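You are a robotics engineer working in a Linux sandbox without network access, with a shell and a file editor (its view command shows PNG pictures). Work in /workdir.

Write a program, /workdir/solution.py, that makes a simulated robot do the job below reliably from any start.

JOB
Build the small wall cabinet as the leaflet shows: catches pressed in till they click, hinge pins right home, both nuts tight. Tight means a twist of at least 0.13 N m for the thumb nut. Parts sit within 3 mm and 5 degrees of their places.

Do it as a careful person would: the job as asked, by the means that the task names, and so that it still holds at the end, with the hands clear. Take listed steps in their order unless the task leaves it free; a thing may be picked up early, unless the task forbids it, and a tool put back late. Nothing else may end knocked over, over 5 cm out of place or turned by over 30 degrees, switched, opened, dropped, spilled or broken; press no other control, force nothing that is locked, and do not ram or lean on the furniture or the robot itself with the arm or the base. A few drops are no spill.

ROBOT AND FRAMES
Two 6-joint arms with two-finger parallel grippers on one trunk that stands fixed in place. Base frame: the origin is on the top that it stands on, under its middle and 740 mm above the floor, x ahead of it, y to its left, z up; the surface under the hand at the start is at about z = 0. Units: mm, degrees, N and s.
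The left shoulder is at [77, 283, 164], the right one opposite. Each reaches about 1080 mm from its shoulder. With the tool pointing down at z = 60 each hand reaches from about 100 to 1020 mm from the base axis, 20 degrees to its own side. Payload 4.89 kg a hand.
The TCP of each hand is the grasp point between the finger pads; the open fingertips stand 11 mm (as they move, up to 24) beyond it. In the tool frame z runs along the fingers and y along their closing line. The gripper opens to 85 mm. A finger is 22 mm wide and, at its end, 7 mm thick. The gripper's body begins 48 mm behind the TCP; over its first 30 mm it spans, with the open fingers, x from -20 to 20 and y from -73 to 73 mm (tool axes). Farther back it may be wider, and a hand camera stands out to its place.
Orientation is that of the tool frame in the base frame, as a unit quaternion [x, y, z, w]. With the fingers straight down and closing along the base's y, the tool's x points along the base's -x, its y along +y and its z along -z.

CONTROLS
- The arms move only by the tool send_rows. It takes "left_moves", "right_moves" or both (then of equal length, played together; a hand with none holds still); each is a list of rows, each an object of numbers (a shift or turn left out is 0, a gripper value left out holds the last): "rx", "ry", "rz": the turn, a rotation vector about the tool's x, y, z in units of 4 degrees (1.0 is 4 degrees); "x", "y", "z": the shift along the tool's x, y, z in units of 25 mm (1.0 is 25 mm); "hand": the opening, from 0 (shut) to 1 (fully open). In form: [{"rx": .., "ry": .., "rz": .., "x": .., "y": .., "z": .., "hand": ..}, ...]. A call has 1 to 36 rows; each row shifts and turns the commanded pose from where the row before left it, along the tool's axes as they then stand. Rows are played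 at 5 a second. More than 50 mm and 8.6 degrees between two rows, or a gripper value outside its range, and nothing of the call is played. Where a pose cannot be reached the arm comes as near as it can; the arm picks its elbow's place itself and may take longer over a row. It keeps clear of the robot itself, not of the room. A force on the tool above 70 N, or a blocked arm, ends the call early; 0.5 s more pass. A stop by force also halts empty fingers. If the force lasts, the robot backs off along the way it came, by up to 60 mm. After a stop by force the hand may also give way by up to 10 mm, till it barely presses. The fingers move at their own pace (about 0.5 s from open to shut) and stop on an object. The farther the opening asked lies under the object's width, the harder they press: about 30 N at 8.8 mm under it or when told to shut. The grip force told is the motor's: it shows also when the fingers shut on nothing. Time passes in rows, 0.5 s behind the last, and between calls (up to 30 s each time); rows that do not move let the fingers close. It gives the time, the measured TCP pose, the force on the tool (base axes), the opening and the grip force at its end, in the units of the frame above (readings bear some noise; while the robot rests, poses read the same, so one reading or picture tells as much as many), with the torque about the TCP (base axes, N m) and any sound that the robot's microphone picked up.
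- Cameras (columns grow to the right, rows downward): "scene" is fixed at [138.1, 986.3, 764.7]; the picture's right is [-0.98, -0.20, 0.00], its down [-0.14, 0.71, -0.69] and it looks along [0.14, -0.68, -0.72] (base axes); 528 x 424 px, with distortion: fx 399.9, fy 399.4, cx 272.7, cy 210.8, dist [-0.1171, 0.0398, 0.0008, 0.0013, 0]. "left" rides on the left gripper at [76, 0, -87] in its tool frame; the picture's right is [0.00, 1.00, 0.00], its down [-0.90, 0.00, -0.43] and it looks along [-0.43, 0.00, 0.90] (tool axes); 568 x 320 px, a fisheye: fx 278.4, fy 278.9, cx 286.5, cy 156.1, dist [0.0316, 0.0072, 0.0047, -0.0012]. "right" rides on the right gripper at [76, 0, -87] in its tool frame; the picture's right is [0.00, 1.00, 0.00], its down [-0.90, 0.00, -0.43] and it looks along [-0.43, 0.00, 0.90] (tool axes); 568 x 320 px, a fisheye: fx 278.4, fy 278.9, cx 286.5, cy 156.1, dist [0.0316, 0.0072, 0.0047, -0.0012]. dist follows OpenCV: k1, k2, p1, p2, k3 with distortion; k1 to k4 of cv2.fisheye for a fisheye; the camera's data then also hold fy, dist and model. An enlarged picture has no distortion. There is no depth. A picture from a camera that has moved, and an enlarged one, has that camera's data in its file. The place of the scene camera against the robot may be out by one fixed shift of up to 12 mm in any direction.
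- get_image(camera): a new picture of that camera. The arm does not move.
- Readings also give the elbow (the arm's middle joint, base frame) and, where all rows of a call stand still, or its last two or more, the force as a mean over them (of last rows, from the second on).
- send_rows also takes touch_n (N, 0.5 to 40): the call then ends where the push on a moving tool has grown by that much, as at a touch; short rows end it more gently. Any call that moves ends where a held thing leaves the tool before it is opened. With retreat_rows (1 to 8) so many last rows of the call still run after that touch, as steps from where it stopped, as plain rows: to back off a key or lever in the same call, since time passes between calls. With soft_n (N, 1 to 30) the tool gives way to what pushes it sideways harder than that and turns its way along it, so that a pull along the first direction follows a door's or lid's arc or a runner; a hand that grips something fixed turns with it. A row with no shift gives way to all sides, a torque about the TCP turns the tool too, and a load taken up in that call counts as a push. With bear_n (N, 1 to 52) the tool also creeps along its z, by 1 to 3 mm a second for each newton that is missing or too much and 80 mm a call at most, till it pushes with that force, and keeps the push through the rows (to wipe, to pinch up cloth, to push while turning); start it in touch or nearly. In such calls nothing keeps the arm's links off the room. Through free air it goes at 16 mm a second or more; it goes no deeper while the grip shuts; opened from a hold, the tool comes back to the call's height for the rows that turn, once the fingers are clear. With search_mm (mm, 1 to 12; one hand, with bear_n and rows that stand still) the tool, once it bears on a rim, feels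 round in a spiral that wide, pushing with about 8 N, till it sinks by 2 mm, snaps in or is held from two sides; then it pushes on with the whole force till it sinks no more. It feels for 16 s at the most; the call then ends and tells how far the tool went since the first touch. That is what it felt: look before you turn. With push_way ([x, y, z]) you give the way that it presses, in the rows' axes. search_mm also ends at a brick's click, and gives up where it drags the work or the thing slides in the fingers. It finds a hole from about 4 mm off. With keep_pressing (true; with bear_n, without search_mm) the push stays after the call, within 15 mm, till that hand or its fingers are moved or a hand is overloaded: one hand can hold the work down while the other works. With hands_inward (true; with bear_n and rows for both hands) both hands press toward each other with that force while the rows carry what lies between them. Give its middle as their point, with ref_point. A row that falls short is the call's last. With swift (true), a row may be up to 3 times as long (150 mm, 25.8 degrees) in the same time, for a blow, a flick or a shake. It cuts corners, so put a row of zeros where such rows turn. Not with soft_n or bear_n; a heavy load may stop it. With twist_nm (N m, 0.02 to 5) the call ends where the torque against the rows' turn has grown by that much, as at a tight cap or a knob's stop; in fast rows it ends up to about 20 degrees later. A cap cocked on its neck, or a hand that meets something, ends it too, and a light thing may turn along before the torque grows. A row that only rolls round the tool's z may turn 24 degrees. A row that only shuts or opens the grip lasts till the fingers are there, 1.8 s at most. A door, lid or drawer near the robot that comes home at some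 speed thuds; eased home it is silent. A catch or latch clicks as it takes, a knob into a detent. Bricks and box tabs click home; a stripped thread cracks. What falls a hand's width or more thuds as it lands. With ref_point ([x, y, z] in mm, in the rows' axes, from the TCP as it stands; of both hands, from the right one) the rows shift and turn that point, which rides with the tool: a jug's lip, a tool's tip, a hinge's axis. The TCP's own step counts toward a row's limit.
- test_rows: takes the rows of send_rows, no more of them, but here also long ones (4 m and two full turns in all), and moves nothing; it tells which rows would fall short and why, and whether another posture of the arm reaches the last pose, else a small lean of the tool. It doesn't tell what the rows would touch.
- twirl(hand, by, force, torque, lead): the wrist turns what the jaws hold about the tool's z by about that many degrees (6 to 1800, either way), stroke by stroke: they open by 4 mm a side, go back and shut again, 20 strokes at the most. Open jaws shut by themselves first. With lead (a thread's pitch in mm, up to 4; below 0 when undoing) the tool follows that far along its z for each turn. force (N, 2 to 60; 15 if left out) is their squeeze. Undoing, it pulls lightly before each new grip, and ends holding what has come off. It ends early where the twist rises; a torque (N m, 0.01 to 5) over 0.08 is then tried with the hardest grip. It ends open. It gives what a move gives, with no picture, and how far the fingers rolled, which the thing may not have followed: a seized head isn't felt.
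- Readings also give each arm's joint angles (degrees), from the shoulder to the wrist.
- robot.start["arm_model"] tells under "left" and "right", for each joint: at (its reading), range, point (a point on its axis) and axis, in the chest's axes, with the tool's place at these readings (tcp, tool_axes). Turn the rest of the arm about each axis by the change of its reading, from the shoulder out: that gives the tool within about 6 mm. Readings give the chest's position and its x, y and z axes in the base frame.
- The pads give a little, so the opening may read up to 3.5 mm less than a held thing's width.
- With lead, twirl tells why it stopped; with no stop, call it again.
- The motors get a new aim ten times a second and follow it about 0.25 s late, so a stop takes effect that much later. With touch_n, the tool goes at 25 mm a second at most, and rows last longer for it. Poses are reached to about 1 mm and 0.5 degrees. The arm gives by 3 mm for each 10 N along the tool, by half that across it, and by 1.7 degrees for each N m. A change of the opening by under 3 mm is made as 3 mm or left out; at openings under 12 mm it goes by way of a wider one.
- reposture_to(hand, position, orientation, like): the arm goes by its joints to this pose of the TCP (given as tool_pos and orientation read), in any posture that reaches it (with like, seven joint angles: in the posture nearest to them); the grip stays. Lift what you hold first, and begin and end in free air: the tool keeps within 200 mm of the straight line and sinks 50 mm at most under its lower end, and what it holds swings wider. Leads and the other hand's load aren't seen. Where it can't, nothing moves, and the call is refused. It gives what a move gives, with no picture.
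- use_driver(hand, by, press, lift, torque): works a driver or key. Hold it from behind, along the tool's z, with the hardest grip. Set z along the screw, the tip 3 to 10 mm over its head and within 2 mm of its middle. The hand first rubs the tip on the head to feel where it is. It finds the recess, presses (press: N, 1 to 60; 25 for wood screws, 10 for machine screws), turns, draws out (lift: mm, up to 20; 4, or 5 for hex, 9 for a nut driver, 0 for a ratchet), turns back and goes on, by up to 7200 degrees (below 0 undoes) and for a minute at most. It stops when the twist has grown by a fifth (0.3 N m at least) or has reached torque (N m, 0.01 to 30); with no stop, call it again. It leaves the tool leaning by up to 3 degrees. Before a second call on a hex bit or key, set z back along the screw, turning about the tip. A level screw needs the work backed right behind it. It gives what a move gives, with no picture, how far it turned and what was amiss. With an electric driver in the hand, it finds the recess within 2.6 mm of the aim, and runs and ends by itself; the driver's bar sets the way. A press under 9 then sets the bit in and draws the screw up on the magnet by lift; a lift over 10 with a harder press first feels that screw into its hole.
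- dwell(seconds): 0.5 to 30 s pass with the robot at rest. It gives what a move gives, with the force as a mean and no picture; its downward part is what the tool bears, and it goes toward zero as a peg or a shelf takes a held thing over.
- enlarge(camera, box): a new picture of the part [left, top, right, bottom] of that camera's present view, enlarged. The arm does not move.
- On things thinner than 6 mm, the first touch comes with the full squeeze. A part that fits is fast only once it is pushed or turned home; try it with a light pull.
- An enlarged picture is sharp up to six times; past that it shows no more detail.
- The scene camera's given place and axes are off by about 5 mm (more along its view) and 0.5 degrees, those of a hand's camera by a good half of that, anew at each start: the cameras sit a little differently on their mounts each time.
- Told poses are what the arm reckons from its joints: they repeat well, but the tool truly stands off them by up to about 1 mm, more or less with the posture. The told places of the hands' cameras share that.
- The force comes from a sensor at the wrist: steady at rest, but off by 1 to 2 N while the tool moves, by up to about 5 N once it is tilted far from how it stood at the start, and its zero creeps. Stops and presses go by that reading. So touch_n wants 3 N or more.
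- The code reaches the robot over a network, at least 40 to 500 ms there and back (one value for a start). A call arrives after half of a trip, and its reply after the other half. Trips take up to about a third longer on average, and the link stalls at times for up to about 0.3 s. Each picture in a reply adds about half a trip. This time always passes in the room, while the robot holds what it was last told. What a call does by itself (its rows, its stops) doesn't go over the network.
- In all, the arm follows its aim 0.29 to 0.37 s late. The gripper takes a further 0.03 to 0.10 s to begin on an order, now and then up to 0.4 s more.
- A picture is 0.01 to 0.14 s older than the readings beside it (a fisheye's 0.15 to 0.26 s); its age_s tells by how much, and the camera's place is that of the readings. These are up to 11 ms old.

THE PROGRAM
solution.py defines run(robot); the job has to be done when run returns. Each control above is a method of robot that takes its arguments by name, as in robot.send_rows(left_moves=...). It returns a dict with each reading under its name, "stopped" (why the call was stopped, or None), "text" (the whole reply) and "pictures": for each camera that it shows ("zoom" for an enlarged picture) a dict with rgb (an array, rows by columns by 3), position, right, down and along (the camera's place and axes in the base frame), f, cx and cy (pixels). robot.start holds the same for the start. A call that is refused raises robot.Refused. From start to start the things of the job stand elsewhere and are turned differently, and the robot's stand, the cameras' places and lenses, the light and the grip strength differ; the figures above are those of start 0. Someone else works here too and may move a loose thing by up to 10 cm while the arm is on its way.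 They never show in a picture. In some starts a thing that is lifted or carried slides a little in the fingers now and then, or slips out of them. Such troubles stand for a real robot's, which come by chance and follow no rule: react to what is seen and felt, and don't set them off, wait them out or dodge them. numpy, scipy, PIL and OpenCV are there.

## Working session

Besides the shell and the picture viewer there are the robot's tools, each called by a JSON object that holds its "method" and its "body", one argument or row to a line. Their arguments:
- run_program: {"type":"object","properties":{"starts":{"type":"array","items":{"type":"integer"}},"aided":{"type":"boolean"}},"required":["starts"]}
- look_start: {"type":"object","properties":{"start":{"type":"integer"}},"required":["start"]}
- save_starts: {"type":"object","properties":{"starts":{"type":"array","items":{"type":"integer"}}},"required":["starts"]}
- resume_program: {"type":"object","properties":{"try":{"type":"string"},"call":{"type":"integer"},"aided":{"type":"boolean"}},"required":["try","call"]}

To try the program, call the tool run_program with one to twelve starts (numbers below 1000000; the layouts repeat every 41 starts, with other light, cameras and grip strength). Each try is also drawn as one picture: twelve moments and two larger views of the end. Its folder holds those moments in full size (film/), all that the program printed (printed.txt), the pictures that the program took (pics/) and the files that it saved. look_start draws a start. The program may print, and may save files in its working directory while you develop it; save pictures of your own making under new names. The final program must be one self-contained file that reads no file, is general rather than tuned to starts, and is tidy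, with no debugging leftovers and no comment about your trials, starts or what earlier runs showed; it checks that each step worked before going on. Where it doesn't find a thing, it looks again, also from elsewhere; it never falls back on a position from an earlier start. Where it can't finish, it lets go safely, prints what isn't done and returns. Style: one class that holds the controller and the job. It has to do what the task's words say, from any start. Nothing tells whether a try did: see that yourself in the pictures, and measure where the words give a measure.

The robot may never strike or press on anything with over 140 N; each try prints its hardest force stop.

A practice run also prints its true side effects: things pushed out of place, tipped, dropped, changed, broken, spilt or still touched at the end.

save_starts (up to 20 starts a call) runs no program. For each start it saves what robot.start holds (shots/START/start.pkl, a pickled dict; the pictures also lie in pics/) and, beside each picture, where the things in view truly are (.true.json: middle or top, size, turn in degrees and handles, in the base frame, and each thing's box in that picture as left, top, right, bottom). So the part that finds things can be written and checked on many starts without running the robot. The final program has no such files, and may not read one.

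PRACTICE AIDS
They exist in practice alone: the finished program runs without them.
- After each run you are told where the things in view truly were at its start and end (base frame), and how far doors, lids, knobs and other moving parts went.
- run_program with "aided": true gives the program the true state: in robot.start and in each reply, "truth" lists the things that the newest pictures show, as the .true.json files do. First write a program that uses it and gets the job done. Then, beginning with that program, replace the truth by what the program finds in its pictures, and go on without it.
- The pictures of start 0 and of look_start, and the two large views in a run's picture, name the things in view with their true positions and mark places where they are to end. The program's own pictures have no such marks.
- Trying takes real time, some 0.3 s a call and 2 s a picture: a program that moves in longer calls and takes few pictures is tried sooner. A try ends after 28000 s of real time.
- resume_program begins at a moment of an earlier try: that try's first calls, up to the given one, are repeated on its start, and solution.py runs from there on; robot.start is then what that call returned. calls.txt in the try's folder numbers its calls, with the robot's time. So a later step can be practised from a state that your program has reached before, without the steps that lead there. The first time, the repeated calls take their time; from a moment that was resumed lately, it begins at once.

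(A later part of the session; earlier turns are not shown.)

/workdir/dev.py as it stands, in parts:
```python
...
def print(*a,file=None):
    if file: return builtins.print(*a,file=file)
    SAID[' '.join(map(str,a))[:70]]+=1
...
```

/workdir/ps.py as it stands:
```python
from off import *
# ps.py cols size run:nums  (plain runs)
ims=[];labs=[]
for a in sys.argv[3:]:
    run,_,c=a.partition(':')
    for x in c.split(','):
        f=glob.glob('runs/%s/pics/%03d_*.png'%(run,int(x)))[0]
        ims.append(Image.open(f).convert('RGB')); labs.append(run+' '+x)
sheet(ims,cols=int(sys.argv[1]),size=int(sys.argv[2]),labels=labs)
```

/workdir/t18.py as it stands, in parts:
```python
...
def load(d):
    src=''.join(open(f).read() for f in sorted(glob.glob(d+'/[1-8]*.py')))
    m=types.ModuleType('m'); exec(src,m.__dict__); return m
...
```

```bash
cd /workdir; cat src/15_shapes.py
```

```text
# ---------------------------------------------------------------------- outlines
# An outline is an array of edge points: place, direction of the edge, direction to its brighter side.
# Each is given in the thing's own frame, for an eye at a place in that frame.

def line(a, b, bright, step=3.0):
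    a, b = np.asarray(a, float), np.asarray(b, float)
    count = max(1, int(norm(b - a) / step))
    points = a + (b - a) * ((np.arange(count) + 0.5) / count)[:, None]
    return np.c_[points, np.tile(np.r_[unit(b - a), bright], (count, 1))]


def circle(centre, radius, bright, count=24):
    """A level circle that is brighter outside (1) or inside (-1)."""
    angles = np.linspace(0, 2 * np.pi, count, endpoint=False)
    out = np.c_[np.cos(angles), np.sin(angles), np.zeros(count)]
    return np.c_[np.asarray(centre, float) + radius * out, np.cross(UP, out), bright * out]


def oblong(x, y, z, step=3.0):
    """A bright level face with its corners at plus and minus x and y."""
    return np.vstack([line((-x + 1, s * y, z), (x - 1, s * y, z), (0, -s, 0), step) for s in (1, -1)]
                     + [line((s * x, -y + 1, z), (s * x, y - 1, z), (-s, 0, 0), min(step, y / 8)) for s in (1, -1)])


def flanks(eye, radius, low, high, bright, step=1.5):
    """The two sides of a cylinder round the z axis, as seen from the eye."""
    towards = np.r_[eye[:2], 0] / max(norm(eye[:2]), radius * 1.01)
    cosine = radius / max(norm(eye[:2]), radius * 1.01)
    outs = [cosine * towards + s * np.sqrt(1 - cosine ** 2) * np.cross(UP, towards) for s in (1, -1)]
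    return np.vstack([line(radius * out + low * UP, radius * out + high * UP, bright * out, step) for out in outs])


def end_arc(eye, radius, z, facing, bright, count=24):
    """The part of a cylinder's end (facing up: 1, down: -1) that borders on the background."""
    edges = circle((0, 0, z), radius, 1, count)
    side_seen = ((eye - edges[:, :3]) * edges[:, 6:]).sum(1) > 0
    edges[:, 6:] = bright * (edges[:, 6:] + facing * UP)
    return edges[side_seen != ((eye[2] - z) * facing > 0)]


def moved(T, edges):
    return np.c_[at(T, edges[:, :3]), edges[:, 3:6] @ T[:3, :3].T, edges[:, 6:] @ T[:3, :3].T]


def cabinet_outline(eye):
    edges = []
    for s in (1, -1):
        edges += [line((s * 150, -107, RIM), (s * 150, 107, RIM), (-s, 0, 0)),
                  line((-90, s * 110, RIM), (90, s * 110, RIM), (0, -s, 0)),
                  line((s * 138, -94, RIM), (s * 138, -6, RIM), (s, 0, 0)),
                  line((s * 138, 94, RIM), (s * 138, 6, RIM), (s, 0, 0))]
        for a, b in ((-135, -115), (-101, -52), (-40, -20), (-6, 40), (52, 72), (86, 135)):
            edges.append(line((a, s * 98, RIM), (b, s * 98, RIM), (0, s, 0)))
        for k in (1, -1):
            for x in [x + k * 3.4 for x in GROOVES] + [x + k * 4.4 for x in NOTCHES]:
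                edges.append(line((x, s * 99.5, RIM), (x, s * 101.5, RIM), (k, 0, 0), 1))
            edges.append(line((s * 139.5, k * 3.4, RIM), (s * 141.5, k * 3.4, RIM), (0, k, 0), 1))
    return np.vstack(edges)


def finger_outline(width):
    """The fingertips in the tool frame, as the hand's camera sees them against a bright ground."""
    tip, half, edges = fingertip(width) + 0.1, width / 2, []
    for s in (1, -1):
        edges += [line((8.5, s * (half + 1), tip), (8.5, s * (half + 5.5), tip), (0, 0, 1), 0.4),
                  line((10.7, s * (half + 6.6), tip - 6), (10.7, s * (half + 6.6), tip - 14), (0, s, 0), 0.7),
                  line((6, s * half, tip), (-6, s * half, tip), (0, -s, 0), 1.0)]
    return np.vstack(edges)


def lying(outline):
    """The outline of a round part, with its z axis laid along x."""
    return placed_at(LIE, outline)


def door_outline(eye):
    return oblong(150, 110, DOOR_THICK, 4.0)


def panelled_outline(eye):
    return np.vstack([door_outline(eye), oblong(110, 70, DOOR_THICK, 4.0) * (1, 1, 1, 1, 1, 1, -1, -1, -1)])


def face_outline(eye):
    """The same without the edges that a glimpse of the door's narrow side blurs."""
    edges = panelled_outline(eye)
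    outside = ((edges[:, :3] - eye) * edges[:, 6:]).sum(1) / max(eye[2] - DOOR_THICK, 1)
    panel = (np.abs(edges[:, :2]) < (120, 80)).all(1)
    return edges[panel | (outside < -0.01) | (outside > 0.25)]


def placed_at(T, outline):
    """An outline that stands at T in another frame."""
    return lambda eye: moved(T, outline(at(inv(T), eye)))


def knuckle_outline(spans, z):
    """Bright hinge knuckles that reach over these spans of x, on either side."""
    return lambda eye: np.vstack([moved(shift(s * (a + b) / 2, HINGE_Y, z), oblong((b - a) / 2, 4, 4, 1.0))
                                  for a, b in spans for s in (1, -1)])


def corner_outline(side):
    """The door's edges at a hinge, from the hinge's middle."""
    beside = [line((s * 13, 7, 11.5), (s * 25, 7, 11.5), (0, 1, 0), 0.6) for s in (1, -1)]
    return np.vstack([*beside, line((side * 26, 9, 11.5), (side * 26, 90, 11.5), (-side, 0, 0), 1.5)])


def barrel_outline(eye):
    """The gleam on the cabinet's two knuckles of a hinge."""
    return np.vstack([moved(shift(s * 19, 0, 5.5), oblong(7, 3, 0, 1.0)) for s in (1, -1)])


def barrel_ends(eye):
    ends = lying(lambda eye: np.vstack([end_arc(eye, 6.4, s * 26, s, -1, 90) for s in (1, -1)]))(eye)
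    return ends[(np.abs(ends[:, 1]) < 3) & (ends[:, 2] > 0)]


def leaflet_outline(eye):
    return np.vstack([line((0, -207, 0), (0, 207, 0), (1, 0, 0), 6.0),
                      *(line((2, s * 210, 0), (40, s * 210, 0), (0, -s, 0), 2.0) for s in (1, -1))])


def shelf_outline(eye):
    edges = oblong(102, 3, 36)
    return np.vstack([edges[np.abs(edges[:, 0]) > 5], slot_outline(eye)[::2]])


def slot_outline(eye):
    return np.vstack([line((s * 3.45, -2, 36), (s * 3.45, 2, 36), (s, 0, 0), 0.4) for s in (1, -1)])


def divider_outline(eye):
    return oblong(142, 3, 29)


def board_outline(length, height, slots, depth):
    """A whole board from any side; its slots reach over a span of z."""
    def outline(eye):
        face = 3 * np.sign(eye[1])
        edges = [line((x + s * 3.4, face, depth[0]), (x + s * 3.4, face, depth[1]), (s, 0, 0), 2.0)
                 for x in slots for s in (1, -1)]
        for a, b in product((1, -1), (1, -1)):
            if (eye[1] * a > 3) != (eye[2] * b > height):
                edges.append(line((-length, 3 * a, height * b), (length, 3 * a, height * b), (0, -a, -b), 4.0))
            if (eye[1] * a > 3) != (eye[0] * b > length):
                edges.append(line((length * b, 3 * a, -height), (length * b, 3 * a, height), (-b, -a, 0), 2.5))
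        return np.vstack(edges)
    return outline


def roller_outline(radius, low, high):
    """A shiny round part on its side: it gleams along its top and darkens from there to either side."""
    def outline(eye):
        top = unit(unit(eye * (0, 1, 1)) + UP)
        across = np.cross((1, 0, 0), top)

        def skin(x, angle):
            return (x, 0, 0) + radius * (np.cos(angle) * top + np.sin(angle) * across)

        edges = [line(skin(low + 1, a), skin(high - 1, a), -np.sign(a) * across, 1.5) for a in (-0.9, -0.55, 0.55, 0.9)]
        edges += [line(skin(x, a), skin(x, a + 0.1), (-x, 0, 0)) for a in np.arange(-6, 6) / 10 for x in (low, high)]
        return np.vstack(edges)
    return outline


def bar_outline(eye):
    return np.vstack([oblong(80, 8, 4), circle((48, 0, 4), 3.7, 1, 12), circle((-48, 0, 4), 3.7, 1, 12)])


def rail_outline(eye):
    return np.vstack([flanks(eye, 4, -101, 101, -1, 3.0), *(end_arc(eye, 4, s * 102.5, s, -1, 32) for s in (1, -1))])


def pin_outline(eye):
    """Its tip is towards z."""
    shoulder = end_arc(eye, 6, -15.5, 1, -1, 36)
    return np.vstack([flanks(eye, 6, -32.8, -16.5, -1), flanks(eye, 2.5, -12, 29, -1),
                      end_arc(eye, 5.4, -34.65, -1, -1), end_arc(eye, 1, 35.5, 1, -1, 16),
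                      shoulder[np.abs(np.cross(unit(eye * (1, 1, 0)), shoulder[:, :3])[:, 2]) > 3]])


def catch_outline(eye):
    """Its magnet is towards z."""
    return np.vstack([flanks(eye, 7, -2, 9, 1, 0.8), flanks(eye, 4, -9.3, -5, 1, 0.8),
                      end_arc(eye, 3.3, -10.5, -1, 1, 16), end_arc(eye, 7, 9.5, 1, 1, 32)])


def upturned_catch_outline(eye):
    return np.vstack([flanks(eye, 7, -9, 1, 1), end_arc(eye, 7, 1.5, 1, 1, 32), end_arc(eye, 7, -9.5, -1, 1, 32)])


def magnet_outline(eye):
    return circle((0, 0, 10.5), 5.0, -1, 36)


def stud_outline(eye):
    return flanks(eye, 2.9, DOOR_THICK + 4, STUD_TOP - 2, 1, 1.0)


def gripped_spacer(eye):
    return np.vstack([circle((0, 0, 10), 7, 0, 32), circle((0, 0, 10), 3.3, 0, 20), end_arc(eye, 6.95, -10, -1, 0, 48)])


def gripped_nut(eye):
    return end_arc(eye, 9.8, -8.5, -1, 0, 64)


def gripped_catch(eye):
    return circle((0, 0, 9.5), 7, 0, 48)


def spacer_outline(eye):
    return np.vstack([circle((0, 0, 10), 7, -1, 32), circle((0, 0, 10), 3.3, 1, 20)])


def nut_outline(eye):
    return circle((0, 0, 6.5), 8.8, -1, 36)


def upturned_nut_outline(eye):
    return np.vstack([circle((0, 0, 8.5), 9.7, -1, 36), circle((0, 0, 8.5), 3, 1, 18)])


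# ---------------------------------------------------------------------- shades and colours

def lightness(rgb):
    return rgb.mean(-1)


def greenness(rgb):
    return rgb @ np.float32([-0.5, 2, -1])


def redness(rgb):
    return 200 * (rgb[..., 0] - rgb[..., 1]) / (rgb[..., 0] + rgb[..., 1] + 20)


def yellowness(rgb):
    return rgb[..., 0] - rgb[..., 2]


def goldness(rgb):
    return 200 * yellowness(rgb) / (rgb[..., 0] + rgb[..., 2] + 30)


def is_gold(colours):
    body = np.mean(colours([(x, y, 4) for x in range(-32, -17, 2) for y in (-3.5, -2, 0, 2, 3.5)]), 0)
    grounds = [np.median(colours([(x, y, -14) for x in range(-10, 20, 5)]), 0) for y in (-15, 15)]
    return body[2] < 0.55 * body[0] and all(yellowness(body) > yellowness(ground) + 35 for ground in grounds) \
        and any(ground[2] > 0.6 * ground[0] for ground in grounds)


def is_magnet(colours):
    disc, rim = (np.median(lightness(colours(circle((0, 0, 10), r, 1)[:, :3]))) for r in (2.5, 6.7))
    around = np.median(lightness(colours(circle((0, 0, 0), 15, 1)[:, :3])))
    return disc > 1.7 * rim and rim < 1.15 * around


def is_black(colours):
    body = np.median(colours(circle((-3, 0, 3), 3, 1)[:, :3]), 0)
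    ground = colours(circle((0, 0, -6), 17, 1)[:, :3])
    return body.max() < 125 and np.mean(greenness(ground) > 1.3 * greenness(body) + 2) > 0.7


def is_black_on_top(colours):
    return is_black(lambda points: colours(points + (3, 0, 2)))


def is_domed(colours):
    middle, edge = (np.median(lightness(colours(circle((0, 0, 8), r, 1)[:, :3]))) for r in (1.5, 5.2))
    return middle > 0.7 * edge


# ---------------------------------------------------------------------- the kinds of things

def box(half, centre=(0, 0, 0), turn=(0, 0, 0)):
    return shift(*centre) @ spin(turn), np.array(half, float)


def from_above(tips, width, x=0.0, lean=0.0):
    """A grasp: the tool in the part's frame, shut to `width` along y with the middle of its tips at (x, 0, tips)."""
    return shift(x, 0, tips) @ spin((0, lean, 0)) @ DOWN @ shift(z=-fingertip(width)), width


def leaning(bottom, width, x=0.0, leans=(12, -12, 24, -24, 36, -36, 50, -50, 62, -62), beyond=7.0):
    """Grasps with a leaning tool, the lower corner of its tips just above the part's bottom."""
    return [from_above(bottom + 1 + 11 * abs(np.sin(a)), width, x - beyond * np.cos(a) * np.sign(a), np.degrees(a))
            for a in np.radians(leans)]


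def sidelong(bottom, width):
    """Leaning grasps for a standing part; the last ones reach less far over it, for where there is little room."""
    return leaning(bottom, width) + leaning(bottom, width, leans=(24, -24, 36, -36, 50, -50), beyond=3.0)


def turned(grasps, turns, x=0.0):
    """The grasps, turned about the vertical and shifted along x."""
    return [(shift(x) @ S @ T, width) for T, width in grasps for S in turns]


def any_way(bottom, widths):
    """Grasps for a round part on its side, for each yaw of the fingers and the width that it has that way."""
    return [grasp for yaw, width, x in widths for grasp in turned(
        [from_above(bottom + 1.2, width)] + leaning(bottom, width), [spin(UP * yaw) @ S for S in HALF_TURN], x)]


def kind(outline, shade, heights, boxes, turn=180, step=2.5, scale=2.0, least=0.6, looks=None, count=1, pitch=0.0,
         grasps=(), makeshift=(), alike=(np.eye(4),), rolls=(np.eye(4),), fine=None, gripped=None, before=None,
         slants=(0,)):
    """A kind of thing, or one lie of a part.

    outline, shade, looks: its edges, the shade that shows them, and a check of its colours.
    fine, gripped: the edges that measure it from close by, and in the fingers.
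    heights, pitch, slants: at what heights it rests, and how it may be tilted.
    turn, step, scale, least: over what turns and how finely it is sought, and the least score that counts.
    grasps, makeshift: grasps that can fit it, and those that only serve to move it.
    alike, rolls: turns that leave it the same, about its z and about its length.
    before: the lie from which it is turned into this one.
    """
    return SimpleNamespace(**locals())


HALF_TURN = [spin(UP * yaw) for yaw in (0, 180)]
ROUND = [spin(UP * yaw) for yaw in range(0, 360, 15)]
ROLLS = [spin((roll, 0, 0)) for roll in (0, 18, -18, 33, -33)]


def fallen_board(length, height, slots, depth, count):
    return kind(board_outline(length, height, slots, depth), yellowness, (20.0,), [box((length, 3, height))],
                scale=3.0, least=0.45, count=count, alike=HALF_TURN,
                slants=[s * slant for slant in (22, 38, 54, 72, 90, 105) for s in (1, -1)],
                grasps=[from_above(height - deep, 6.0, x) for deep in (20, 9) for x in (0, 35, -35, 75, -75)])


KINDS = {
    "cabinet": kind(
        cabinet_outline, lightness, (0.0,),
        [box((150, 110, 3), (0, 0, 3))] + [box((11, 10, 6), (x, y, BLOCK_TOP - 6)) for x, y in BLOCKS]
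        + [part for s in (1, -1) for part in (box((6, 110, RIM / 2), (s * 144, 0, RIM / 2)),
                                              box((150, 6, RIM / 2), (0, s * 104, RIM / 2)),
                                              box((26, 6.5, 6.5), (s * 124, HINGE_Y, HINGE_Z)))],
        step=2.0, scale=3.0, least=0.58),
    "door": kind(
        door_outline, lightness, (30.0,),
        [box((150, 110, 3), (0, 0, 3))] + [box((3, 3, 18), (x, y, 30)) for x, y in STUDS]
        + [part for s in (1, -1) for part in (box((150, 20, 6), (0, s * 90, 6)), box((20, 70, 6), (s * 130, 0, 6)),
                                              box((11, 6.5, 6.5), (s * 124, HINGE_Y, 0.5)))],
        scale=3.5, least=0.55, fine=face_outline,
        grasps=[grasp for x, y in STUDS for grasp in turned(
            [from_above(14.0, 6.0)], [frame((x, y, 0), np.degrees(np.arctan2(-x, y))) @ S for S in HALF_TURN])]),
    "leaflet": kind(
        leaflet_outline, lightness, (0.0,),
        [box((15, 212, 150), (81, 0, 127), (0, 27, 0)), box((60, 212, 60), (130, 0, 60))],
        turn=0, scale=3.5, least=0.35),
    "rack": kind(
        None, None, (0.0,),
        [box((80, 123, 3), (0, 0, 3)), box((5, 123, 11), (62, 0, 11)), box((5, 123, 11), (-62, 0, 11))]),
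    "strip": kind(
        None, None, (0.0,),
        [box((200, 20, 5), (0, 0, 5))] + [box(half, (s * x, 0, 10 + half[2])) for s in (1, -1)
                                          for x, half in ((55, (3, 3, 6)), (143, (3, 8, 7)), (189, (4, 9, 4)))]),
    "shelf": kind(
        shelf_outline, lightness, (42.0,), [box((102, 3, 36))],
        count=2, grasps=[from_above(14.0, 6.0)], alike=HALF_TURN, before="fallen shelf"),
    "fallen shelf": fallen_board(102, 36, (0,), (-5, 35), 2),
    "divider": kind(
        divider_outline, lightness, (35.0,), [box((142, 3, 29))],
        step=2.0, grasps=[from_above(7.0, 6.0)], alike=HALF_TURN, before="fallen divider"),
    "fallen divider": fallen_board(142, 29, GROOVES, (-28, 0), 1),
    "rail": kind(
        lying(rail_outline), redness, (22.0, 4.0), [box((102.5, 4, 4))], step=3.0, count=3, alike=HALF_TURN,
        grasps=[from_above(tips, 8.0, x) for x in (0, 30, -30) for tips in (-6.5, -3.0)],
        makeshift=[grasp for x in (0, 40, -40, 90, -90) for grasp in turned([from_above(-3.0, 8.0)], ROLLS, x)]),
    "bar": kind(
        bar_outline, lightness, (4.0, 22.0), [box((80, 8, 4))],
        step=3.0, least=0.68, pitch=3.0, gripped=bar_outline, alike=HALF_TURN,
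        grasps=[from_above(-2.8, 16.0, x) for x in (0, 25, -25, 68, -68)],
        makeshift=[grasp for x in (0, 68, -68) for grasp in leaning(-4, 16.0, x)]),
    "pin": kind(
        lying(pin_outline), goldness, (24.0, 4.8), [box((9.6, 6, 6), (-25.1, 0, 0)), box((25, 2.5, 2.5), (10, 0, 0))],
        turn=360, step=7.5, scale=1.5, looks=is_gold, count=2, rolls=ROLLS,
        grasps=turned([from_above(-4.0, 12.0)], HALF_TURN[1:], -29.0),
        makeshift=turned([from_above(-5.0, 12.0)] + leaning(-6, 12.0), HALF_TURN, -25.5)
        + turned([from_above(-3.0, 5.0)], [R @ S for R in ROLLS for S in HALF_TURN], -1.0)
        + turned([from_above(-3.0, 70.0)], [R @ spin(UP * yaw) for R in ROLLS for yaw in (90, -90)], 0.4)),
    "lying catch": kind(
        lying(catch_outline), greenness, (7.0,), [box((10.5, 7, 7))],
        turn=360, step=20.0, scale=1.2, least=0.5, looks=is_black, count=2, before="upturned catch",
        grasps=leaning(-7, 14.0, 3.5, (50,)),
        makeshift=any_way(-7, ((0, 14, 3.5), (90, 21, 0), (25, 19, 3.5), (-25, 19, 3.5), (70, 23, 0), (110, 23, 0)))),
    "upturned catch": kind(
        upturned_catch_outline, greenness, (10.5,), [box((7, 7, 10.5))],
        turn=0, scale=1.0, least=0.5, looks=is_black_on_top, count=2, alike=ROUND,
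        grasps=leaning(-10.5, 14.0, 1.4, (50,)), makeshift=[from_above(-8.0, 14.0)] + leaning(-10.5, 14.0)),
    "standing catch": kind(
        magnet_outline, lightness, (12.5, 10.5), [box((7, 7, 10.5))],
        turn=0, scale=1.0, least=0.78, looks=is_magnet, count=2, alike=ROUND, gripped=gripped_catch,
        grasps=[from_above(-0.5, 14.0, -3.0)], makeshift=leaning(-5, 14.0), before="lying catch"),
    "spacer": kind(
        spacer_outline, lightness, (10.0, 20.0), [box((7, 7, 10))],
        turn=0, scale=1.0, least=0.68, count=2, alike=ROUND, gripped=gripped_spacer, before="lying spacer",
        grasps=[from_above(-4.0, 14.0)], makeshift=sidelong(-9, 14.0)),
    "lying spacer": kind(
        roller_outline(7, -10, 10), lightness, (7.0, 17.0), [box((10, 7, 7))],
        step=12.0, scale=1.0, count=2, alike=HALF_TURN,
        grasps=leaning(-7, 14.0, 3.5, (50,)), makeshift=any_way(-7, ((0, 14, 0), (90, 20, 0)))),
    "nut": kind(
        nut_outline, lightness, (8.5, 18.5), [box((9, 9, 8.5))],
        turn=0, scale=1.0, least=0.68, looks=is_domed, count=2, alike=ROUND, gripped=gripped_nut, before="lying nut",
        grasps=[from_above(-5.0, 20.0)], makeshift=sidelong(-8.5, 20.0)),
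    "lying nut": kind(
        roller_outline(9.8, -8.5, 7.5), lightness, (9.7, 19.7), [box((8.5, 9.7, 9.7))],
        turn=360, step=12.0, scale=1.0, count=2, before="upturned nut",
        grasps=leaning(-9.7, 20.0, 4.1, (50,)), makeshift=any_way(-9.7, ((0, 20, 0), (90, 17, 0)))),
    "upturned nut": kind(
        upturned_nut_outline, lightness, (8.5, 18.5), [box((9, 9, 8.5))],
        turn=0, scale=1.0, least=0.68, count=2, alike=ROUND,
        grasps=leaning(-8.5, 20.0, 2.9, (50,)), makeshift=[from_above(-5.0, 20.0)] + leaning(-8.5, 20.0)),
}
BOARDS = ("shelf", "divider")
LARGE_PARTS = ("door", "shelf", "divider", "rail", "bar", "pin")
SMALL_PARTS = ("spacer", "nut", "standing catch", "lying catch")
PARTS = LARGE_PARTS + SMALL_PARTS


def part_of(name):
    return name.split()[-1]


def lies_of(name):
    """The kinds that are the same part in its different lies."""
    return [other for other in KINDS if part_of(other) == part_of(name)]


def lies_before(name):
    """The kinds that have to be turned over to become this one."""
    before = KINDS[name].before
    return [before, *lies_before(before)] if before else []


@lru_cache(None)
def filling(name):
    """Balls that fill a kind of thing."""
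    balls = []
    for centre, half in KINDS[name].boxes:
        radius = min(max(half.min(), 5.0), 10.0)
        steps = [np.linspace(-1, 1, int(np.ceil(h / radius))) * (h - radius) if h > radius + 1 else [0] for h in half]
        points = at(centre, np.reshape(np.meshgrid(*steps), (3, -1)).T)
        balls.append(np.c_[points, np.full(len(points), radius)])
    return np.vstack(balls)


def corners(name, margin=0.0):
    signs = np.reshape(np.meshgrid(*[(-1, 1)] * 3), (3, -1)).T
    return np.vstack([at(centre, signs * (half + (margin, margin, 0))) for centre, half in KINDS[name].boxes])


def is_small(name):
    return np.ptp(corners(name), axis=0).max() < 100


def across(board):
    """Grasps from straight above, across the width of a fallen board and well off its middle."""
    level = spin((np.degrees(np.arctan2(-board.pose[2, 1], board.pose[2, 2])), 0, 0))
    length, half, depth = at(inv(level), corners(board.name)).max(0)
    return [(level @ shift(s * x) @ S @ from_above(tips - depth, 2 * half)[0], 2 * half)
            for x in sorted(np.arange(length - 8, 20, -13), key=lambda x: abs(x - 85)) for s in (1, -1)
            for tips in (-4.0, 1.0) for S in HALF_TURN]
```

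```bash
cd /workdir; cat src/20_motion.py; cat ksim.py
```

```text
class CabinetBuilder:
    """The controller of both arms, and the job."""

    def __init__(self, robot):
        self.robot = robot
        self.state = robot.start
        self.mount = {hand: MOUNT for hand in HANDS}
        self.held = {hand: None for hand in HANDS}
        self.things = []
        self.cabinet = None
        self.bare_places = np.zeros((0, 3))
        self.clutter = np.array([[0.0, 0.0, -1000.0, 0.0]])
        self.mistaken = []    # where things seemed to be, but were not
        self.hindered = []    # poses in which a hand could not work
        self.lost = {}        # where parts were last known to be
        self.slots = {}       # where the boards stood in their rack
        self.surveys = 0
        self.calibrated = set()
        arms = np.vstack([self.arm_balls(hand, self.pose(hand)) for hand in HANDS])
        self.wall = max((arms[:, 0] + arms[:, 3]).max() + 14, 700)
        pictures, model = robot.start["pictures"], robot.start["arm_model"]
        self.lens = {hand: pictures[hand] for hand in HANDS}
        told = [np.array(model[hand]["tool_axes"]).T @ MOUNT[:3, :3] for hand in HANDS]
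        seen = [self.camera_axes(pictures[hand]) for hand in HANDS]
        self.axes_fix = Rotation.from_matrix([a @ b.T for a, b in zip(told, seen)]).mean().as_matrix()

    # ------------------------------------------------------------------ readings

    def call(self, name, **arguments):
        reply = getattr(self.robot, name)(**arguments)
        if "clock" in reply:
            self.state = reply
        return reply

    def pose(self, hand):
        T = shift(*self.state[hand + "_tool_pos"])
        T[:3, :3] = Rotation.from_quat(self.state[hand + "_orientation"]).as_matrix()
        return T

    def width(self, hand):
        return self.state[hand + "_gripper_width"]

    def force(self, hand):
        return np.array(self.state[hand + "_contact_force"])

    def torque(self, hand):
        return np.array(self.state[hand + "_ft_torque"])

    # ------------------------------------------------------------------ reach and clearance

    @staticmethod
    def joints(hand, T):
        """The joint angles and the links (as balls) of an arm with its tool at T; None out of reach."""
        mirror = np.array([1.0, SIDE[hand], 1.0])
        tool_x, tool_z = T[:3, 0] * mirror, T[:3, 2] * mirror
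        base = np.array([60.0, 420.0, 164.0])
        wrist3 = T[:3, 3] * mirror - 241.8 * tool_z
        out = wrist3 - base
        radius = np.hypot(out[0], out[1])
        if radius < 140:
            return None
        heading = np.arctan2(out[1], out[0]) + np.arcsin(134 / radius)
        ahead = np.array([np.cos(heading), np.sin(heading), 0.0])
        inward = np.array([ahead[1], -ahead[0], 0.0])
        in_plane = np.hypot(tool_z @ ahead, tool_z[2])
        axis = (tool_z @ ahead * UP - tool_z[2] * ahead) / max(in_plane, 1e-6)
        wrist2 = wrist3 - 100 * axis
        far, high = (wrist2 - base) @ ahead, wrist2[2] - base[2]
        cosine = (far ** 2 + high ** 2 - 425 ** 2 - 392 ** 2) / (2 * 425 * 392)
        if abs(cosine) > 1:
            return None
        bend = np.arccos(cosine)
        lean = np.arctan2(far, high) - np.arctan2(392 * np.sin(bend), 425 + 392 * cosine)
        q = np.degrees([-heading, lean, bend, lean + bend - np.arctan2(axis @ ahead, axis[2]) + np.pi / 2,
                        np.arctan2(in_plane, tool_z @ inward),
                        np.arctan2(tool_x @ np.cross(tool_z, axis), -tool_x @ axis)])
        q[3] = (q[3] + 76) % 360 - 76
        if (q < (-168, -93, 8, -63, 12, -173)).any() or (q > (168, 110, 161, 270, 168, 173)).any():
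            return None
        elbow = base + 425 * (np.sin(lean) * ahead + np.cos(lean) * UP)
        wrist1 = wrist2 - 127 * inward
        inner = np.vstack([beads(base - 140 * UP, base, 62, 5), beads(base + 35 * inward, base + 138 * inward, 60, 4),
                           beads(base + 138 * inward + (elbow - base) * 0.15, elbow + 138 * inward, 50, 10)])
        middle = np.vstack([beads(elbow + 138 * inward, elbow, 60, 3), beads(elbow, wrist1, 42, 9)])
        outer = np.vstack([beads(wrist1, wrist2, 42, 4), beads(wrist2, wrist3, 42, 3),
                           beads(wrist3 - 15 * tool_z, wrist3 + 100 * tool_z, 40, 4)])
        for balls in (inner, middle, outer):
            balls[:, :3] *= mirror
        return q, inner, middle, outer

    @staticmethod
    @lru_cache(64)
    def gripper_balls(width):
        """The gripper and its camera in the tool frame."""
        tip, half = fingertip(width), width / 2
        balls = [[0, 0, -72, 26], [0, 0, -100, 37], [0, 0, -128, 38], [55, 0, -120, 20],
                 [81, 10, -98, 19], [81, -10, -98, 19]]
        for s in (1, -1):
            balls += [[x, s * (half + 3.3), tip - z, 3.4] for x in (-7.6, 0, 7.6) for z in (3.4, 10, 17)]
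            balls += [[x, s * (half + 6), tip - 25, 7.5] for x in (-4, 4)]
            balls += [[x, s * (half + 12), tip - 40, 11] for x in (-4, 4)]
            balls += [[0, s * (half + 19), tip - 54, 14], [0, s * (0.5 * half + 36), -47, 14],
                      [0, s * (0.25 * half + 48), -65, 14], [0, s * 34, -75, 20]]
        return np.array(balls, float)

    def hand_balls(self, hand, T, width=None):
        """The gripper at T with what it holds."""
        balls, thing = self.gripper_balls(self.width(hand) if width is None else width), self.held[hand]
        if thing is not None:
            balls = np.vstack([balls, balls_at(thing.in_hand, filling(thing.name))])
        return balls_at(T, balls)

    def links(self, hand, T, margin):
        """The forearm and the wrist as balls, with a margin round them."""
        arm = self.joints(hand, T)
        return np.zeros((0, 4)) if arm is None else np.vstack(arm[2:]) + (0, 0, 0, margin)

    def arm_balls(self, hand, T, width=None):
        return np.vstack([self.links(hand, T, 10), self.hand_balls(hand, T, width)])

    @staticmethod
    def gap(a, b):
        return (cdist(a[:, :3], b[:, :3]) - a[:, None, 3] - b[None, :, 3]).min()

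    def envelope(self, hand, T, width=None):
        """The room that the robot keeps free round an arm: up to the elbow, the forearm, and from the wrist on."""
        arm = self.joints(hand, T)
        if arm is None:
            return None
        q, inner, middle, outer = arm
        inner[:, 3] += np.repeat((14, 34, 14, 7, 33), (1, 1, 3, 4, 10))
        middle[3:, 3] = outer[:4, 3] = 57
        half = (self.width(hand) if width is None else width) / 2
        sides = [(0, s * y, z, radius) for s in (1, -1) for y, z, radius in (
            (half + 7, 7, 16), (half + 9, -10, 16), (half + 12, -26, 16), (half / 4 + 45, -68, 24), (30, -80, 24))]
        gripper = np.vstack([sides, beads((0, 0, -93), (0, 0, -126), 53, 3)])
        return q, inner, middle, np.vstack([outer, balls_at(T, gripper), self.hand_balls(hand, T, width)])

    def robot_gap(self, hand, T, width=None, other=None):
        """The least distance of the hand at T from the robot itself, the other hand being at `other`."""
        arm = self.envelope(hand, T, width)
        if arm is None:
            return -np.inf
        q, inner, middle, outer = arm
        moving = np.vstack([outer, middle, inner[-8:]])
        least = min(self.gap(outer, inner), 4 * (159 - q[2]), self.gap(moving, MAST))
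        rest = self.envelope(OTHER[hand], self.pose(OTHER[hand]) if other is None else other)
        if rest is not None:
            least = min(least, self.gap(moving, rest[1]), self.gap(moving, np.vstack(rest[2:])) - 15)
        return least

    def distances(self, balls, ignore=()):
        """How far each ball is from the wall and the known things."""
        boxes = [(thing.pose @ centre, half) for thing in self.things for centre, half in KINDS[thing.name].boxes
                 if not any(thing is other for other in (*ignore, *self.held.values()))]
        least = self.wall - balls[:, 0]
        if boxes:
            centres, halves = (np.array(column) for column in zip(*boxes))
            outside = np.abs((balls[:, :3] - centres[:, None, :3, 3]) @ centres[:, :3, :3]) - halves[:, None]
            least = np.minimum(least, (norm(np.maximum(outside, 0)) + np.minimum(outside.max(2), 0)).min(0))
        return least - balls[:, 3]

    def clearance(self, balls, ignore=()):
        return self.distances(balls, ignore).min()

    def room_gap(self, hand, T, width=None):
        """The least distance of the arm with its hand at T from the table and the known things."""
        balls = self.arm_balls(hand, T, width)
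        return min(self.clearance(balls), (balls[:, 2] - balls[:, 3]).min())

    # ------------------------------------------------------------------ motion

    @staticmethod
    def rows_along(poses, step=48.0, turn=8.4):
        rows = []
        for A, B in zip(poses, poses[1:]):
            way, rotation = B[:3, 3] - A[:3, 3], turn_between(A, B)
            count = int(max(norm(way) / step, norm(rotation) / turn)) + 1
            for i in range(count):
                axes = (A @ spin(rotation * i / count))[:3, :3]
                values = np.r_[axes.T @ way / 25, rotation / 4] / count
                rows.append(dict(zip(("x", "y", "z", "rx", "ry", "rz"), values.tolist())))
        return rows

    def send(self, hand, rows, **options):
        """Plays rows, and gives the last reply."""
        for first in range(0, len(rows), 36):
            reply = self.call("send_rows", **{hand + "_moves": rows[first:first + 36]}, **options)
            self.check_load(hand)
            if reply["stopped"] or "out of reach" in reply["text"]:
                break
        return reply

    def move(self, hand, *poses, step=48.0, turn=8.4, rest=0, opening=None, **options):
        """Goes through the poses in straight lines and stands still for `rest` rows."""
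        rows = self.rows_along([self.pose(hand), *poses], step, turn) + [{} for _ in range(rest)]
        if opening is not None:
            rows[0]["hand"] = opening / 85
        return self.send(hand, rows, **options)

    def slide(self, hand, way, **options):
        """Shifts the tool by a vector in the base frame."""
        return self.move(hand, shift(*way) @ self.pose(hand), **options)

    def grip(self, hand, opening):
        return self.send(hand, [{"hand": opening / 85}])

    @staticmethod
    def arcs(hand, A, B):
        """The ways from A to B round the arm's base, for each way of turning the wrist."""
        base = np.array([60.0, 420.0 * SIDE[hand]])

        def coordinates(T):
            out = T[:2, 3] - base
            axis = np.cross(-UP, T[:3, 2])
            tilt = unit(axis) * np.degrees(np.arctan2(norm(axis), -T[2, 2]))
            return np.r_[np.arctan2(out[1], out[0]), norm(out), T[2, 3], yaw_of(spin(-tilt) @ T @ DOWN), tilt]

        a, b = coordinates(A), coordinates(B)
        short = wrap(b[3] - a[3])
        for roll in (short, short - np.copysign(360, short)):
            change = b - a
            change[3] = roll
            length = np.hypot(change[0] * max(a[1], b[1]), norm(change[1:3]))
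            count = int(max(length / 46, np.hypot(roll, norm(change[4:])) / 8.2)) + 1
            steps = [a + change * i / count for i in range(1, count + 1)]
            yield [shift(*base + c[1] * np.array([np.cos(c[0]), np.sin(c[0])]), c[2]) @ spin(c[4:])
                   @ spin(UP * c[3]) @ DOWN for c in steps]

    def way_is_clear(self, hand, poses, width, margin):
        last = self.joints(hand, self.pose(hand))
        for T in poses:
            arm = self.joints(hand, T)
            if arm is None or (last is not None and np.abs(arm[0] - last[0]).max() > 90):
                return False
            last = arm
        return all(self.robot_gap(hand, T, width) > margin and self.room_gap(hand, T, width) > 12 for T in poses)

    def raised(self, hand, T, height, width):
        """A pose, lifted towards a height as far as the arm reaches with ease and keeps clear of the robot."""
        for z in np.arange(height, T[2, 3], -25):
            lifted = shift(z=z - T[2, 3]) @ T
            arm = self.joints(hand, lifted)
            if arm is not None and arm[0][2] > 18 and self.robot_gap(hand, lifted, width) > 0:
                return lifted
        return T

    def ways(self, hand, goal, width):
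        """Ways to the goal that are clear of what is known: up, round the base and down. Low ones first."""
        start = self.pose(hand)
        base = np.array([60.0, 420.0 * SIDE[hand]])
        for margin, rise in product((14.0, -4.0), (0, 40, 90, 160, 240)):
            height = max(start[2, 3], goal[2, 3]) + rise
            A, B = (self.raised(hand, T, height, width) for T in (start, goal))
            easy = [shift(*unit(out) * (np.clip(norm(out), 430, 700) - norm(out)), height - T[2, 3]) @ T
                    for T, out in ((A, A[:2, 3] - base), (B, B[:2, 3] - base))]
            swing = np.diff([np.degrees(np.arctan2(*(T[:2, 3] - base)[::-1])) for T in (A, B)])[0]
            swung = frame((*base, 0), swing) @ shift(*-base)
            for stops in ([A, B], [A, *easy, B], [A, swung @ A, B], [A, inv(swung) @ B, B]):
                legs = [list(self.arcs(hand, P, Q)) for P, Q in zip(stops, stops[1:])]
                for choice in (0, 1):
                    across = [T for i, leg in enumerate(legs) for T in leg[choice if i == len(legs) // 2 else 0]]
                    if self.way_is_clear(hand, across, width, margin):
                        up, down = int(A[2, 3] > start[2, 3] + 1), int(B[2, 3] > goal[2, 3] + 1)
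                        yield [A] * up + across + [goal] * down

    def verdict(self, hand, poses):
        """What the robot says of a way through these poses."""
        rows = self.rows_along([self.pose(hand), *poses], 2000, 170)
        return self.call("test_rows", **{hand + "_moves": rows})["text"]

    def travel(self, hand, goal, then=(), opening=None, rest=3, step=48.0, turn=8.4):
        """Goes through free air to a pose from which the hand can go on to `then`. Gives what hinders, if anything."""
        width = self.width(hand) if opening is None else max(opening, self.width(hand))
        verdict = "the other arm or a thing"
        for way in islice(self.ways(hand, goal, width), 4):
            stops = [way[i] for i in np.unique(np.linspace(0, len(way) - 2, 27).astype(int))]
            verdict = self.verdict(hand, [*stops, goal, *then])
            if IN_REACH in verdict:
                if self.move(hand, *way, step=step, turn=turn, rest=rest, opening=opening)["stopped"]:
                    raise RuntimeError("the hand met something on its way")
                return None if norm(self.pose(hand)[:3, 3] - goal[:3, 3]) < 12 else self.state["text"]
        return verdict

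    def parked(self, hand, heading=75.0):
        """A pose out of the other hand's way, the arm pointing `heading` degrees to its own side."""
        side = SIDE[hand]
        return frame((60, 420 * side, 340), heading * side) @ shift(450, -134 * side, 0) @ DOWN

    def park(self, hand, heading=75.0, **options):
        goal = self.parked(hand, heading)
        return norm(self.pose(hand)[:3, 3] - goal[:3, 3]) < 20 or not self.travel(hand, goal, **{"rest": 0, **options})

    def parkings(self, hand, poses):
        """The headings at which the other arm had best park while the hand is at these poses."""
        rooms = {}
        for heading in PARKING:
            place = self.parked(OTHER[hand], heading)
            there = norm((place - self.pose(OTHER[hand]))[:3, 3]) < 20
            rooms[heading] = min(*(self.robot_gap(hand, T, other=place) for T in poses), 40) + there
        return [heading for heading in sorted(PARKING, key=lambda heading: -rooms[heading])[:2] if rooms[heading] > -15]

    def go(self, hand, goal, then=(), **options):
        """Travels to a pose, the other arm making room first. False if it cannot be done."""
        for heading in self.parkings(hand, (goal, *then)):
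            if not self.park(OTHER[hand], heading) and self.robot_gap(hand, goal) < 35 and self.park(hand, **options):
                self.park(OTHER[hand], heading)
            hindrance = self.travel(hand, goal, then, **options)
            if hindrance is None or "other arm" not in hindrance:
                return hindrance is None
        return False
"""kinematic stand-in: checks only the planning (reach, ways, relays) on the seen layouts"""
from off import *
import time, io, contextlib
L=pickle.load(open('layouts.pkl','rb'))
class Rb:
    start=R.start
    class Refused(Exception): pass
class K(CabinetBuilder):
    def __init__(s,n):
        super().__init__(Rb); s.state=dict(s.state,stopped=None,text=''); s.out=[]; s.tests=0; s.bad=0; s.rows=0; s.n=n
        rng=np.random.default_rng(n); T=L[n]
        for t in T:
            k=t['name'].split()[-1]; c=np.array(t['centre']); y=t['yaw']
            if k=='cabinet': s.cabinet=s.add(k,frame((*c[:2],0),y)@shift(0,6.75,0))
            elif k=='door': s.add(k,frame((*c[:2],30),y)@shift(0,6.75,0))
            elif k in('shelf','divider','bar'): s.add(k,frame(c,y))
            elif k=='rail': s.add(k,frame(c,y+90))
            elif k in('nut','spacer'): s.add(k,frame((*c[:2],{'nut':8.5,'spacer':10}[k]+10*(c[2]>14))))
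            elif k=='catch': s.add('lying catch',frame(c,y+180)) if c[2]<9 else s.add('standing catch',frame((*c[:2],12.5)))
            elif k=='leaflet': s.add(k,frame((c[0]-81,c[1],0)))
        P=[np.array(t['centre']) for t in T if t['name'].endswith('pin')] or [np.array([190.,y+s.cabinet.pose[1,3],24]) for y in (170,-152)]
        for a,b in (P,P[::-1]): s.add('pin',frame(a,np.degrees(np.arctan2(*(b-a)[1::-1]))))
        if not s.loose('leaflet'): s.add('leaflet',frame((max(at(s.cabinet.pose,corners('cabinet'))[:,0].max()+20,540),s.cabinet.pose[1,3]+20,0)))
        s.add_fixtures([]); s.wall=max(700,s.loose('leaflet')[0].pose[0,3]+185)
        for k in('nut','spacer'):
            while s.missing(k):
                p=np.r_[rng.uniform((70,0),(330,450)),KINDS[k].heights[0]]
                if s.clearance(np.array([[*p,10]]))>15 and norm(p[:2]-(60,420))>100 and norm(p[:2])>120: s.add(k,frame(p))
        pts=np.array([(x,y,0.) for x in range(130,560,25) for y in range(-400,420,25)])
        s.bare_places=np.array([p for p in pts if s.clearance(np.array([[p[0],p[1],25,0]]))>30 and min(norm(p[:2]-(60,420)),norm(p[:2]-(60,-420)))>130])
        s.calibrated={'left','right'}
        for h,p,y in (('left',(260,400,380),-60),('right',(400,-170,300),0)): s.put(h,frame(p,y)@DOWN)
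    def put(s,h,T): s.state[h+'_tool_pos']=T[:3,3].copy(); s.state[h+'_orientation']=Rotation.from_matrix(T[:3,:3]).as_quat()
    def judge(s,h,T,w):
        a=s.joints(h,T)
        if a is None: return 'joint'
        keep=s.held; s.held={k:None for k in HANDS}; bias=s.BIAS+5*np.sin(T[0,3]/17+T[1,3]/23+7*T[0,0]+5*T[2,1])
        g=s.robot_gap(h,T,w); g0=s.robot_gap(h,T,w,shift(5000)) if g<bias else g; s.held=keep
        if g0<bias: return "the robot's body"
        if g<bias: return 'the other arm'
    BIAS=float(os.environ.get('BIAS',1))
    def call(s,name,**k):
        s.state=dict(s.state,stopped=None,text='heard: snap')
        if name=='twirl': s.state['text']=s.state['stopped']='the twist at the wrist rose to the torque asked for'
        if name not in('send_rows','test_rows'): return s.state
        h='left' if 'left_moves' in k else 'right'; T=s.pose(h); w=s.width(h); s.tests+=name=='test_rows'
        for r in k[h+'_moves']:
            T1=T@shift(*[25*r.get(a,0) for a in 'xyz'])@spin([4*r.get('r'+a,0) for a in 'xyz'])
            if 'hand' in r: w=r['hand']*85 or s.want
            if r and (name=='test_rows' or len(k[h+'_moves'])<8):
                why=s.judge(h,T1,w)
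                if why:
                    if name=='test_rows': s.bad+=1; return dict(text='fall short '+why)
                    s.out.append('SHORT(%s)'%why); s.state['text']='out of reach'; break
            T=T1
        if name=='test_rows': return dict(text='every row is in reach')
        s.rows+=len(k[h+'_moves']); s.put(h,T); s.state[h+'_gripper_width']=w; return s.state
    def take(s,hand,thing,grasp,width,turn): s.want=width; return super().take(hand,thing,grasp,width,turn)
    def lower(s,hand,goal,*a,**k): return super().lower(hand,goal,beyond=0)
    want=12.
    def settle(s,hand,goal,*a,**k): s.move(hand,goal)
    def true_up(s,*a): pass
    def slot_offsets(s): return []
    def sway(s,*a): pass
    def examine(s,*a): return True
    def shoot(s,*a): return None
    def find_cabinet(s,*a): return True
    def measure_held(s,*a): return True
    def fit(s,v,p,*a,**k): return p,1.
    def scan(s,pic,sh,o,p,*a): return [(1.,p)]
    def sight_hinge(s,*a): return True
    def start_thread(s,h,g,f): s.move(h,g); return True
    def measure_door(s,hand): return s.pose(hand)@s.held[hand].in_hand
    def survey(s): raise RuntimeError('survey')
    def note(s,*w):
        if w[0]=='pick': s.out.append(''.join(x[0] for x in w[1].split())[:2].ljust(1)+w[1][1]*(' ' not in w[1])+w[2][0].upper()+(str(w[5]) if w[5] else ''))
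        if w[0]=='SETBACK': s.out.append('!'+w[1]+':'+str(w[2])[:28]+'!')
        if w[0]=='pull': s.out.append('pull%d'%w[1][0])
MAST0=beads((-10,0,20),(-200,0,800),45,30)
if __name__=='__main__':
    for n in map(int,sys.argv[1:]):
        s=K(n); t0=time.time()
        with contextlib.redirect_stdout(io.StringIO()) as f: s.run()
        import itertools
        print(n,'OK' if 'built' in f.getvalue() else 'FAIL','%.0fs t%d/%d r%d'%(time.time()-t0,s.bad,s.tests,s.rows),*[k for k,_ in itertools.groupby(s.out,lambda x:x if x[0] in '!S' else object()) for k in [next(_)]],flush=True)
```

```bash
cd /workdir; cp -r src src_bak_038; cp solution.py solution_038.py; grep -l layouts.pkl *.py; python3 - <<'E'
import pickle,json,glob
L=pickle.load(open('layouts.pkl','rb')); print(type(L), len(L)); 
for n in (32,34,36,38,39):
    T={}
    for f in glob.glob('shots/%d/pics/*.true.json'%n):
        j=json.load(open(f)); j=j if isinstance(j,list) else j.get('things',j)
        for t in j: T[(t['name'],tuple(t.get('centre') or t.get('top')))]=t
    print(n,len(T))
    if n==32:
        for k,t in T.items(): print('  ',k,t.get('yaw'))
print(L[3][:2])
E
tail -3 runs/038_start32/printed.txt; python3 ps.py 4 400 038_start32:6,10,13,17; ls runs/038_start32/pics | grep png | tail -30 | tr '\n' ' '
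```

```text
ksim.py
<class 'dict'> 30
32 16
   ('small cabinet', (381.0, 132.0, 46.0)) 94.0
   ('slotted shelf', (414.0, -148.0, 42.0)) 7.0
   ('slotted shelf', (418.0, -183.0, 42.0)) 7.0
   ('long divider', (409.0, -113.0, 35.0)) 7.0
   ('guard rail', (422.0, -218.0, 22.0)) -83.0
   ('guard rail', (427.0, -253.0, 22.0)) -83.0
   ('guard rail', (431.0, -288.0, 22.0)) -83.0
   ('small cabinet door', (357.0, 534.0, 51.0)) 175.0
   ('hinge pin', (151.0, 350.0, 24.0)) 15.0
   ('spacer', (212.0, 329.0, 10.0)) 6.0
   ('hinge pin', (149.0, 29.0, 24.0)) 164.0
   ('spacer', (345.0, 323.0, 10.0)) 169.0
   ('pull bar', (500.0, -363.0, 4.0)) -141.0
   ('thumb nut', (26.0, 189.0, 9.0)) -70.0
   ('magnet catch', (150.0, 171.0, 12.0)) -90.0
   ('thumb nut', (138.0, 117.0, 19.0)) 133.0
34 16
36 16
38 16
39 16
[{'name': 'small cabinet', 'centre': [375.0, -18.0, 46.0], 'size': [300.0, 234.0, 92.0], 'yaw': -93.0, 'tilt': 0, 'foot_top_z': [0.0, 92.0], 'box': [89, -147, 458, 62]}, {'name': 'slotted shelf', 'centre': [405.0, -274.0, 42.0], 'size': [204.0, 6.0, 72.0], 'yaw': -6.0, 'tilt': 0, 'foot_top_z': [6.0, 78.0], 'box': [38, -100, 141, 77]}]
hinge pin 2: no hand can bring the pin
hinge pin 2: no hand can bring the pin
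Not done: hinge pin 2, spacer 1, spacer 2, pull bar, nut 1, nut 2
483_zoom.png 486_zoom.png 489_zoom.png 492_zoom.png 498_zoom.png 501_zoom.png 504_zoom.png 507_zoom.png 512_zoom.png 515_zoom.png 518_zoom.png 521_zoom.png 525_zoom.png 530_zoom.png 533_zoom.png 540_zoom.png 544_zoom.png 547_zoom.png 550_zoom.png 553_zoom.png 556_zoom.png 562_zoom.png 565_zoom.png 568_zoom.png 571_zoom.png 574_zoom.png 579_zoom.png 582_zoom.png 590_zoom.png 593_zoom.png 
```

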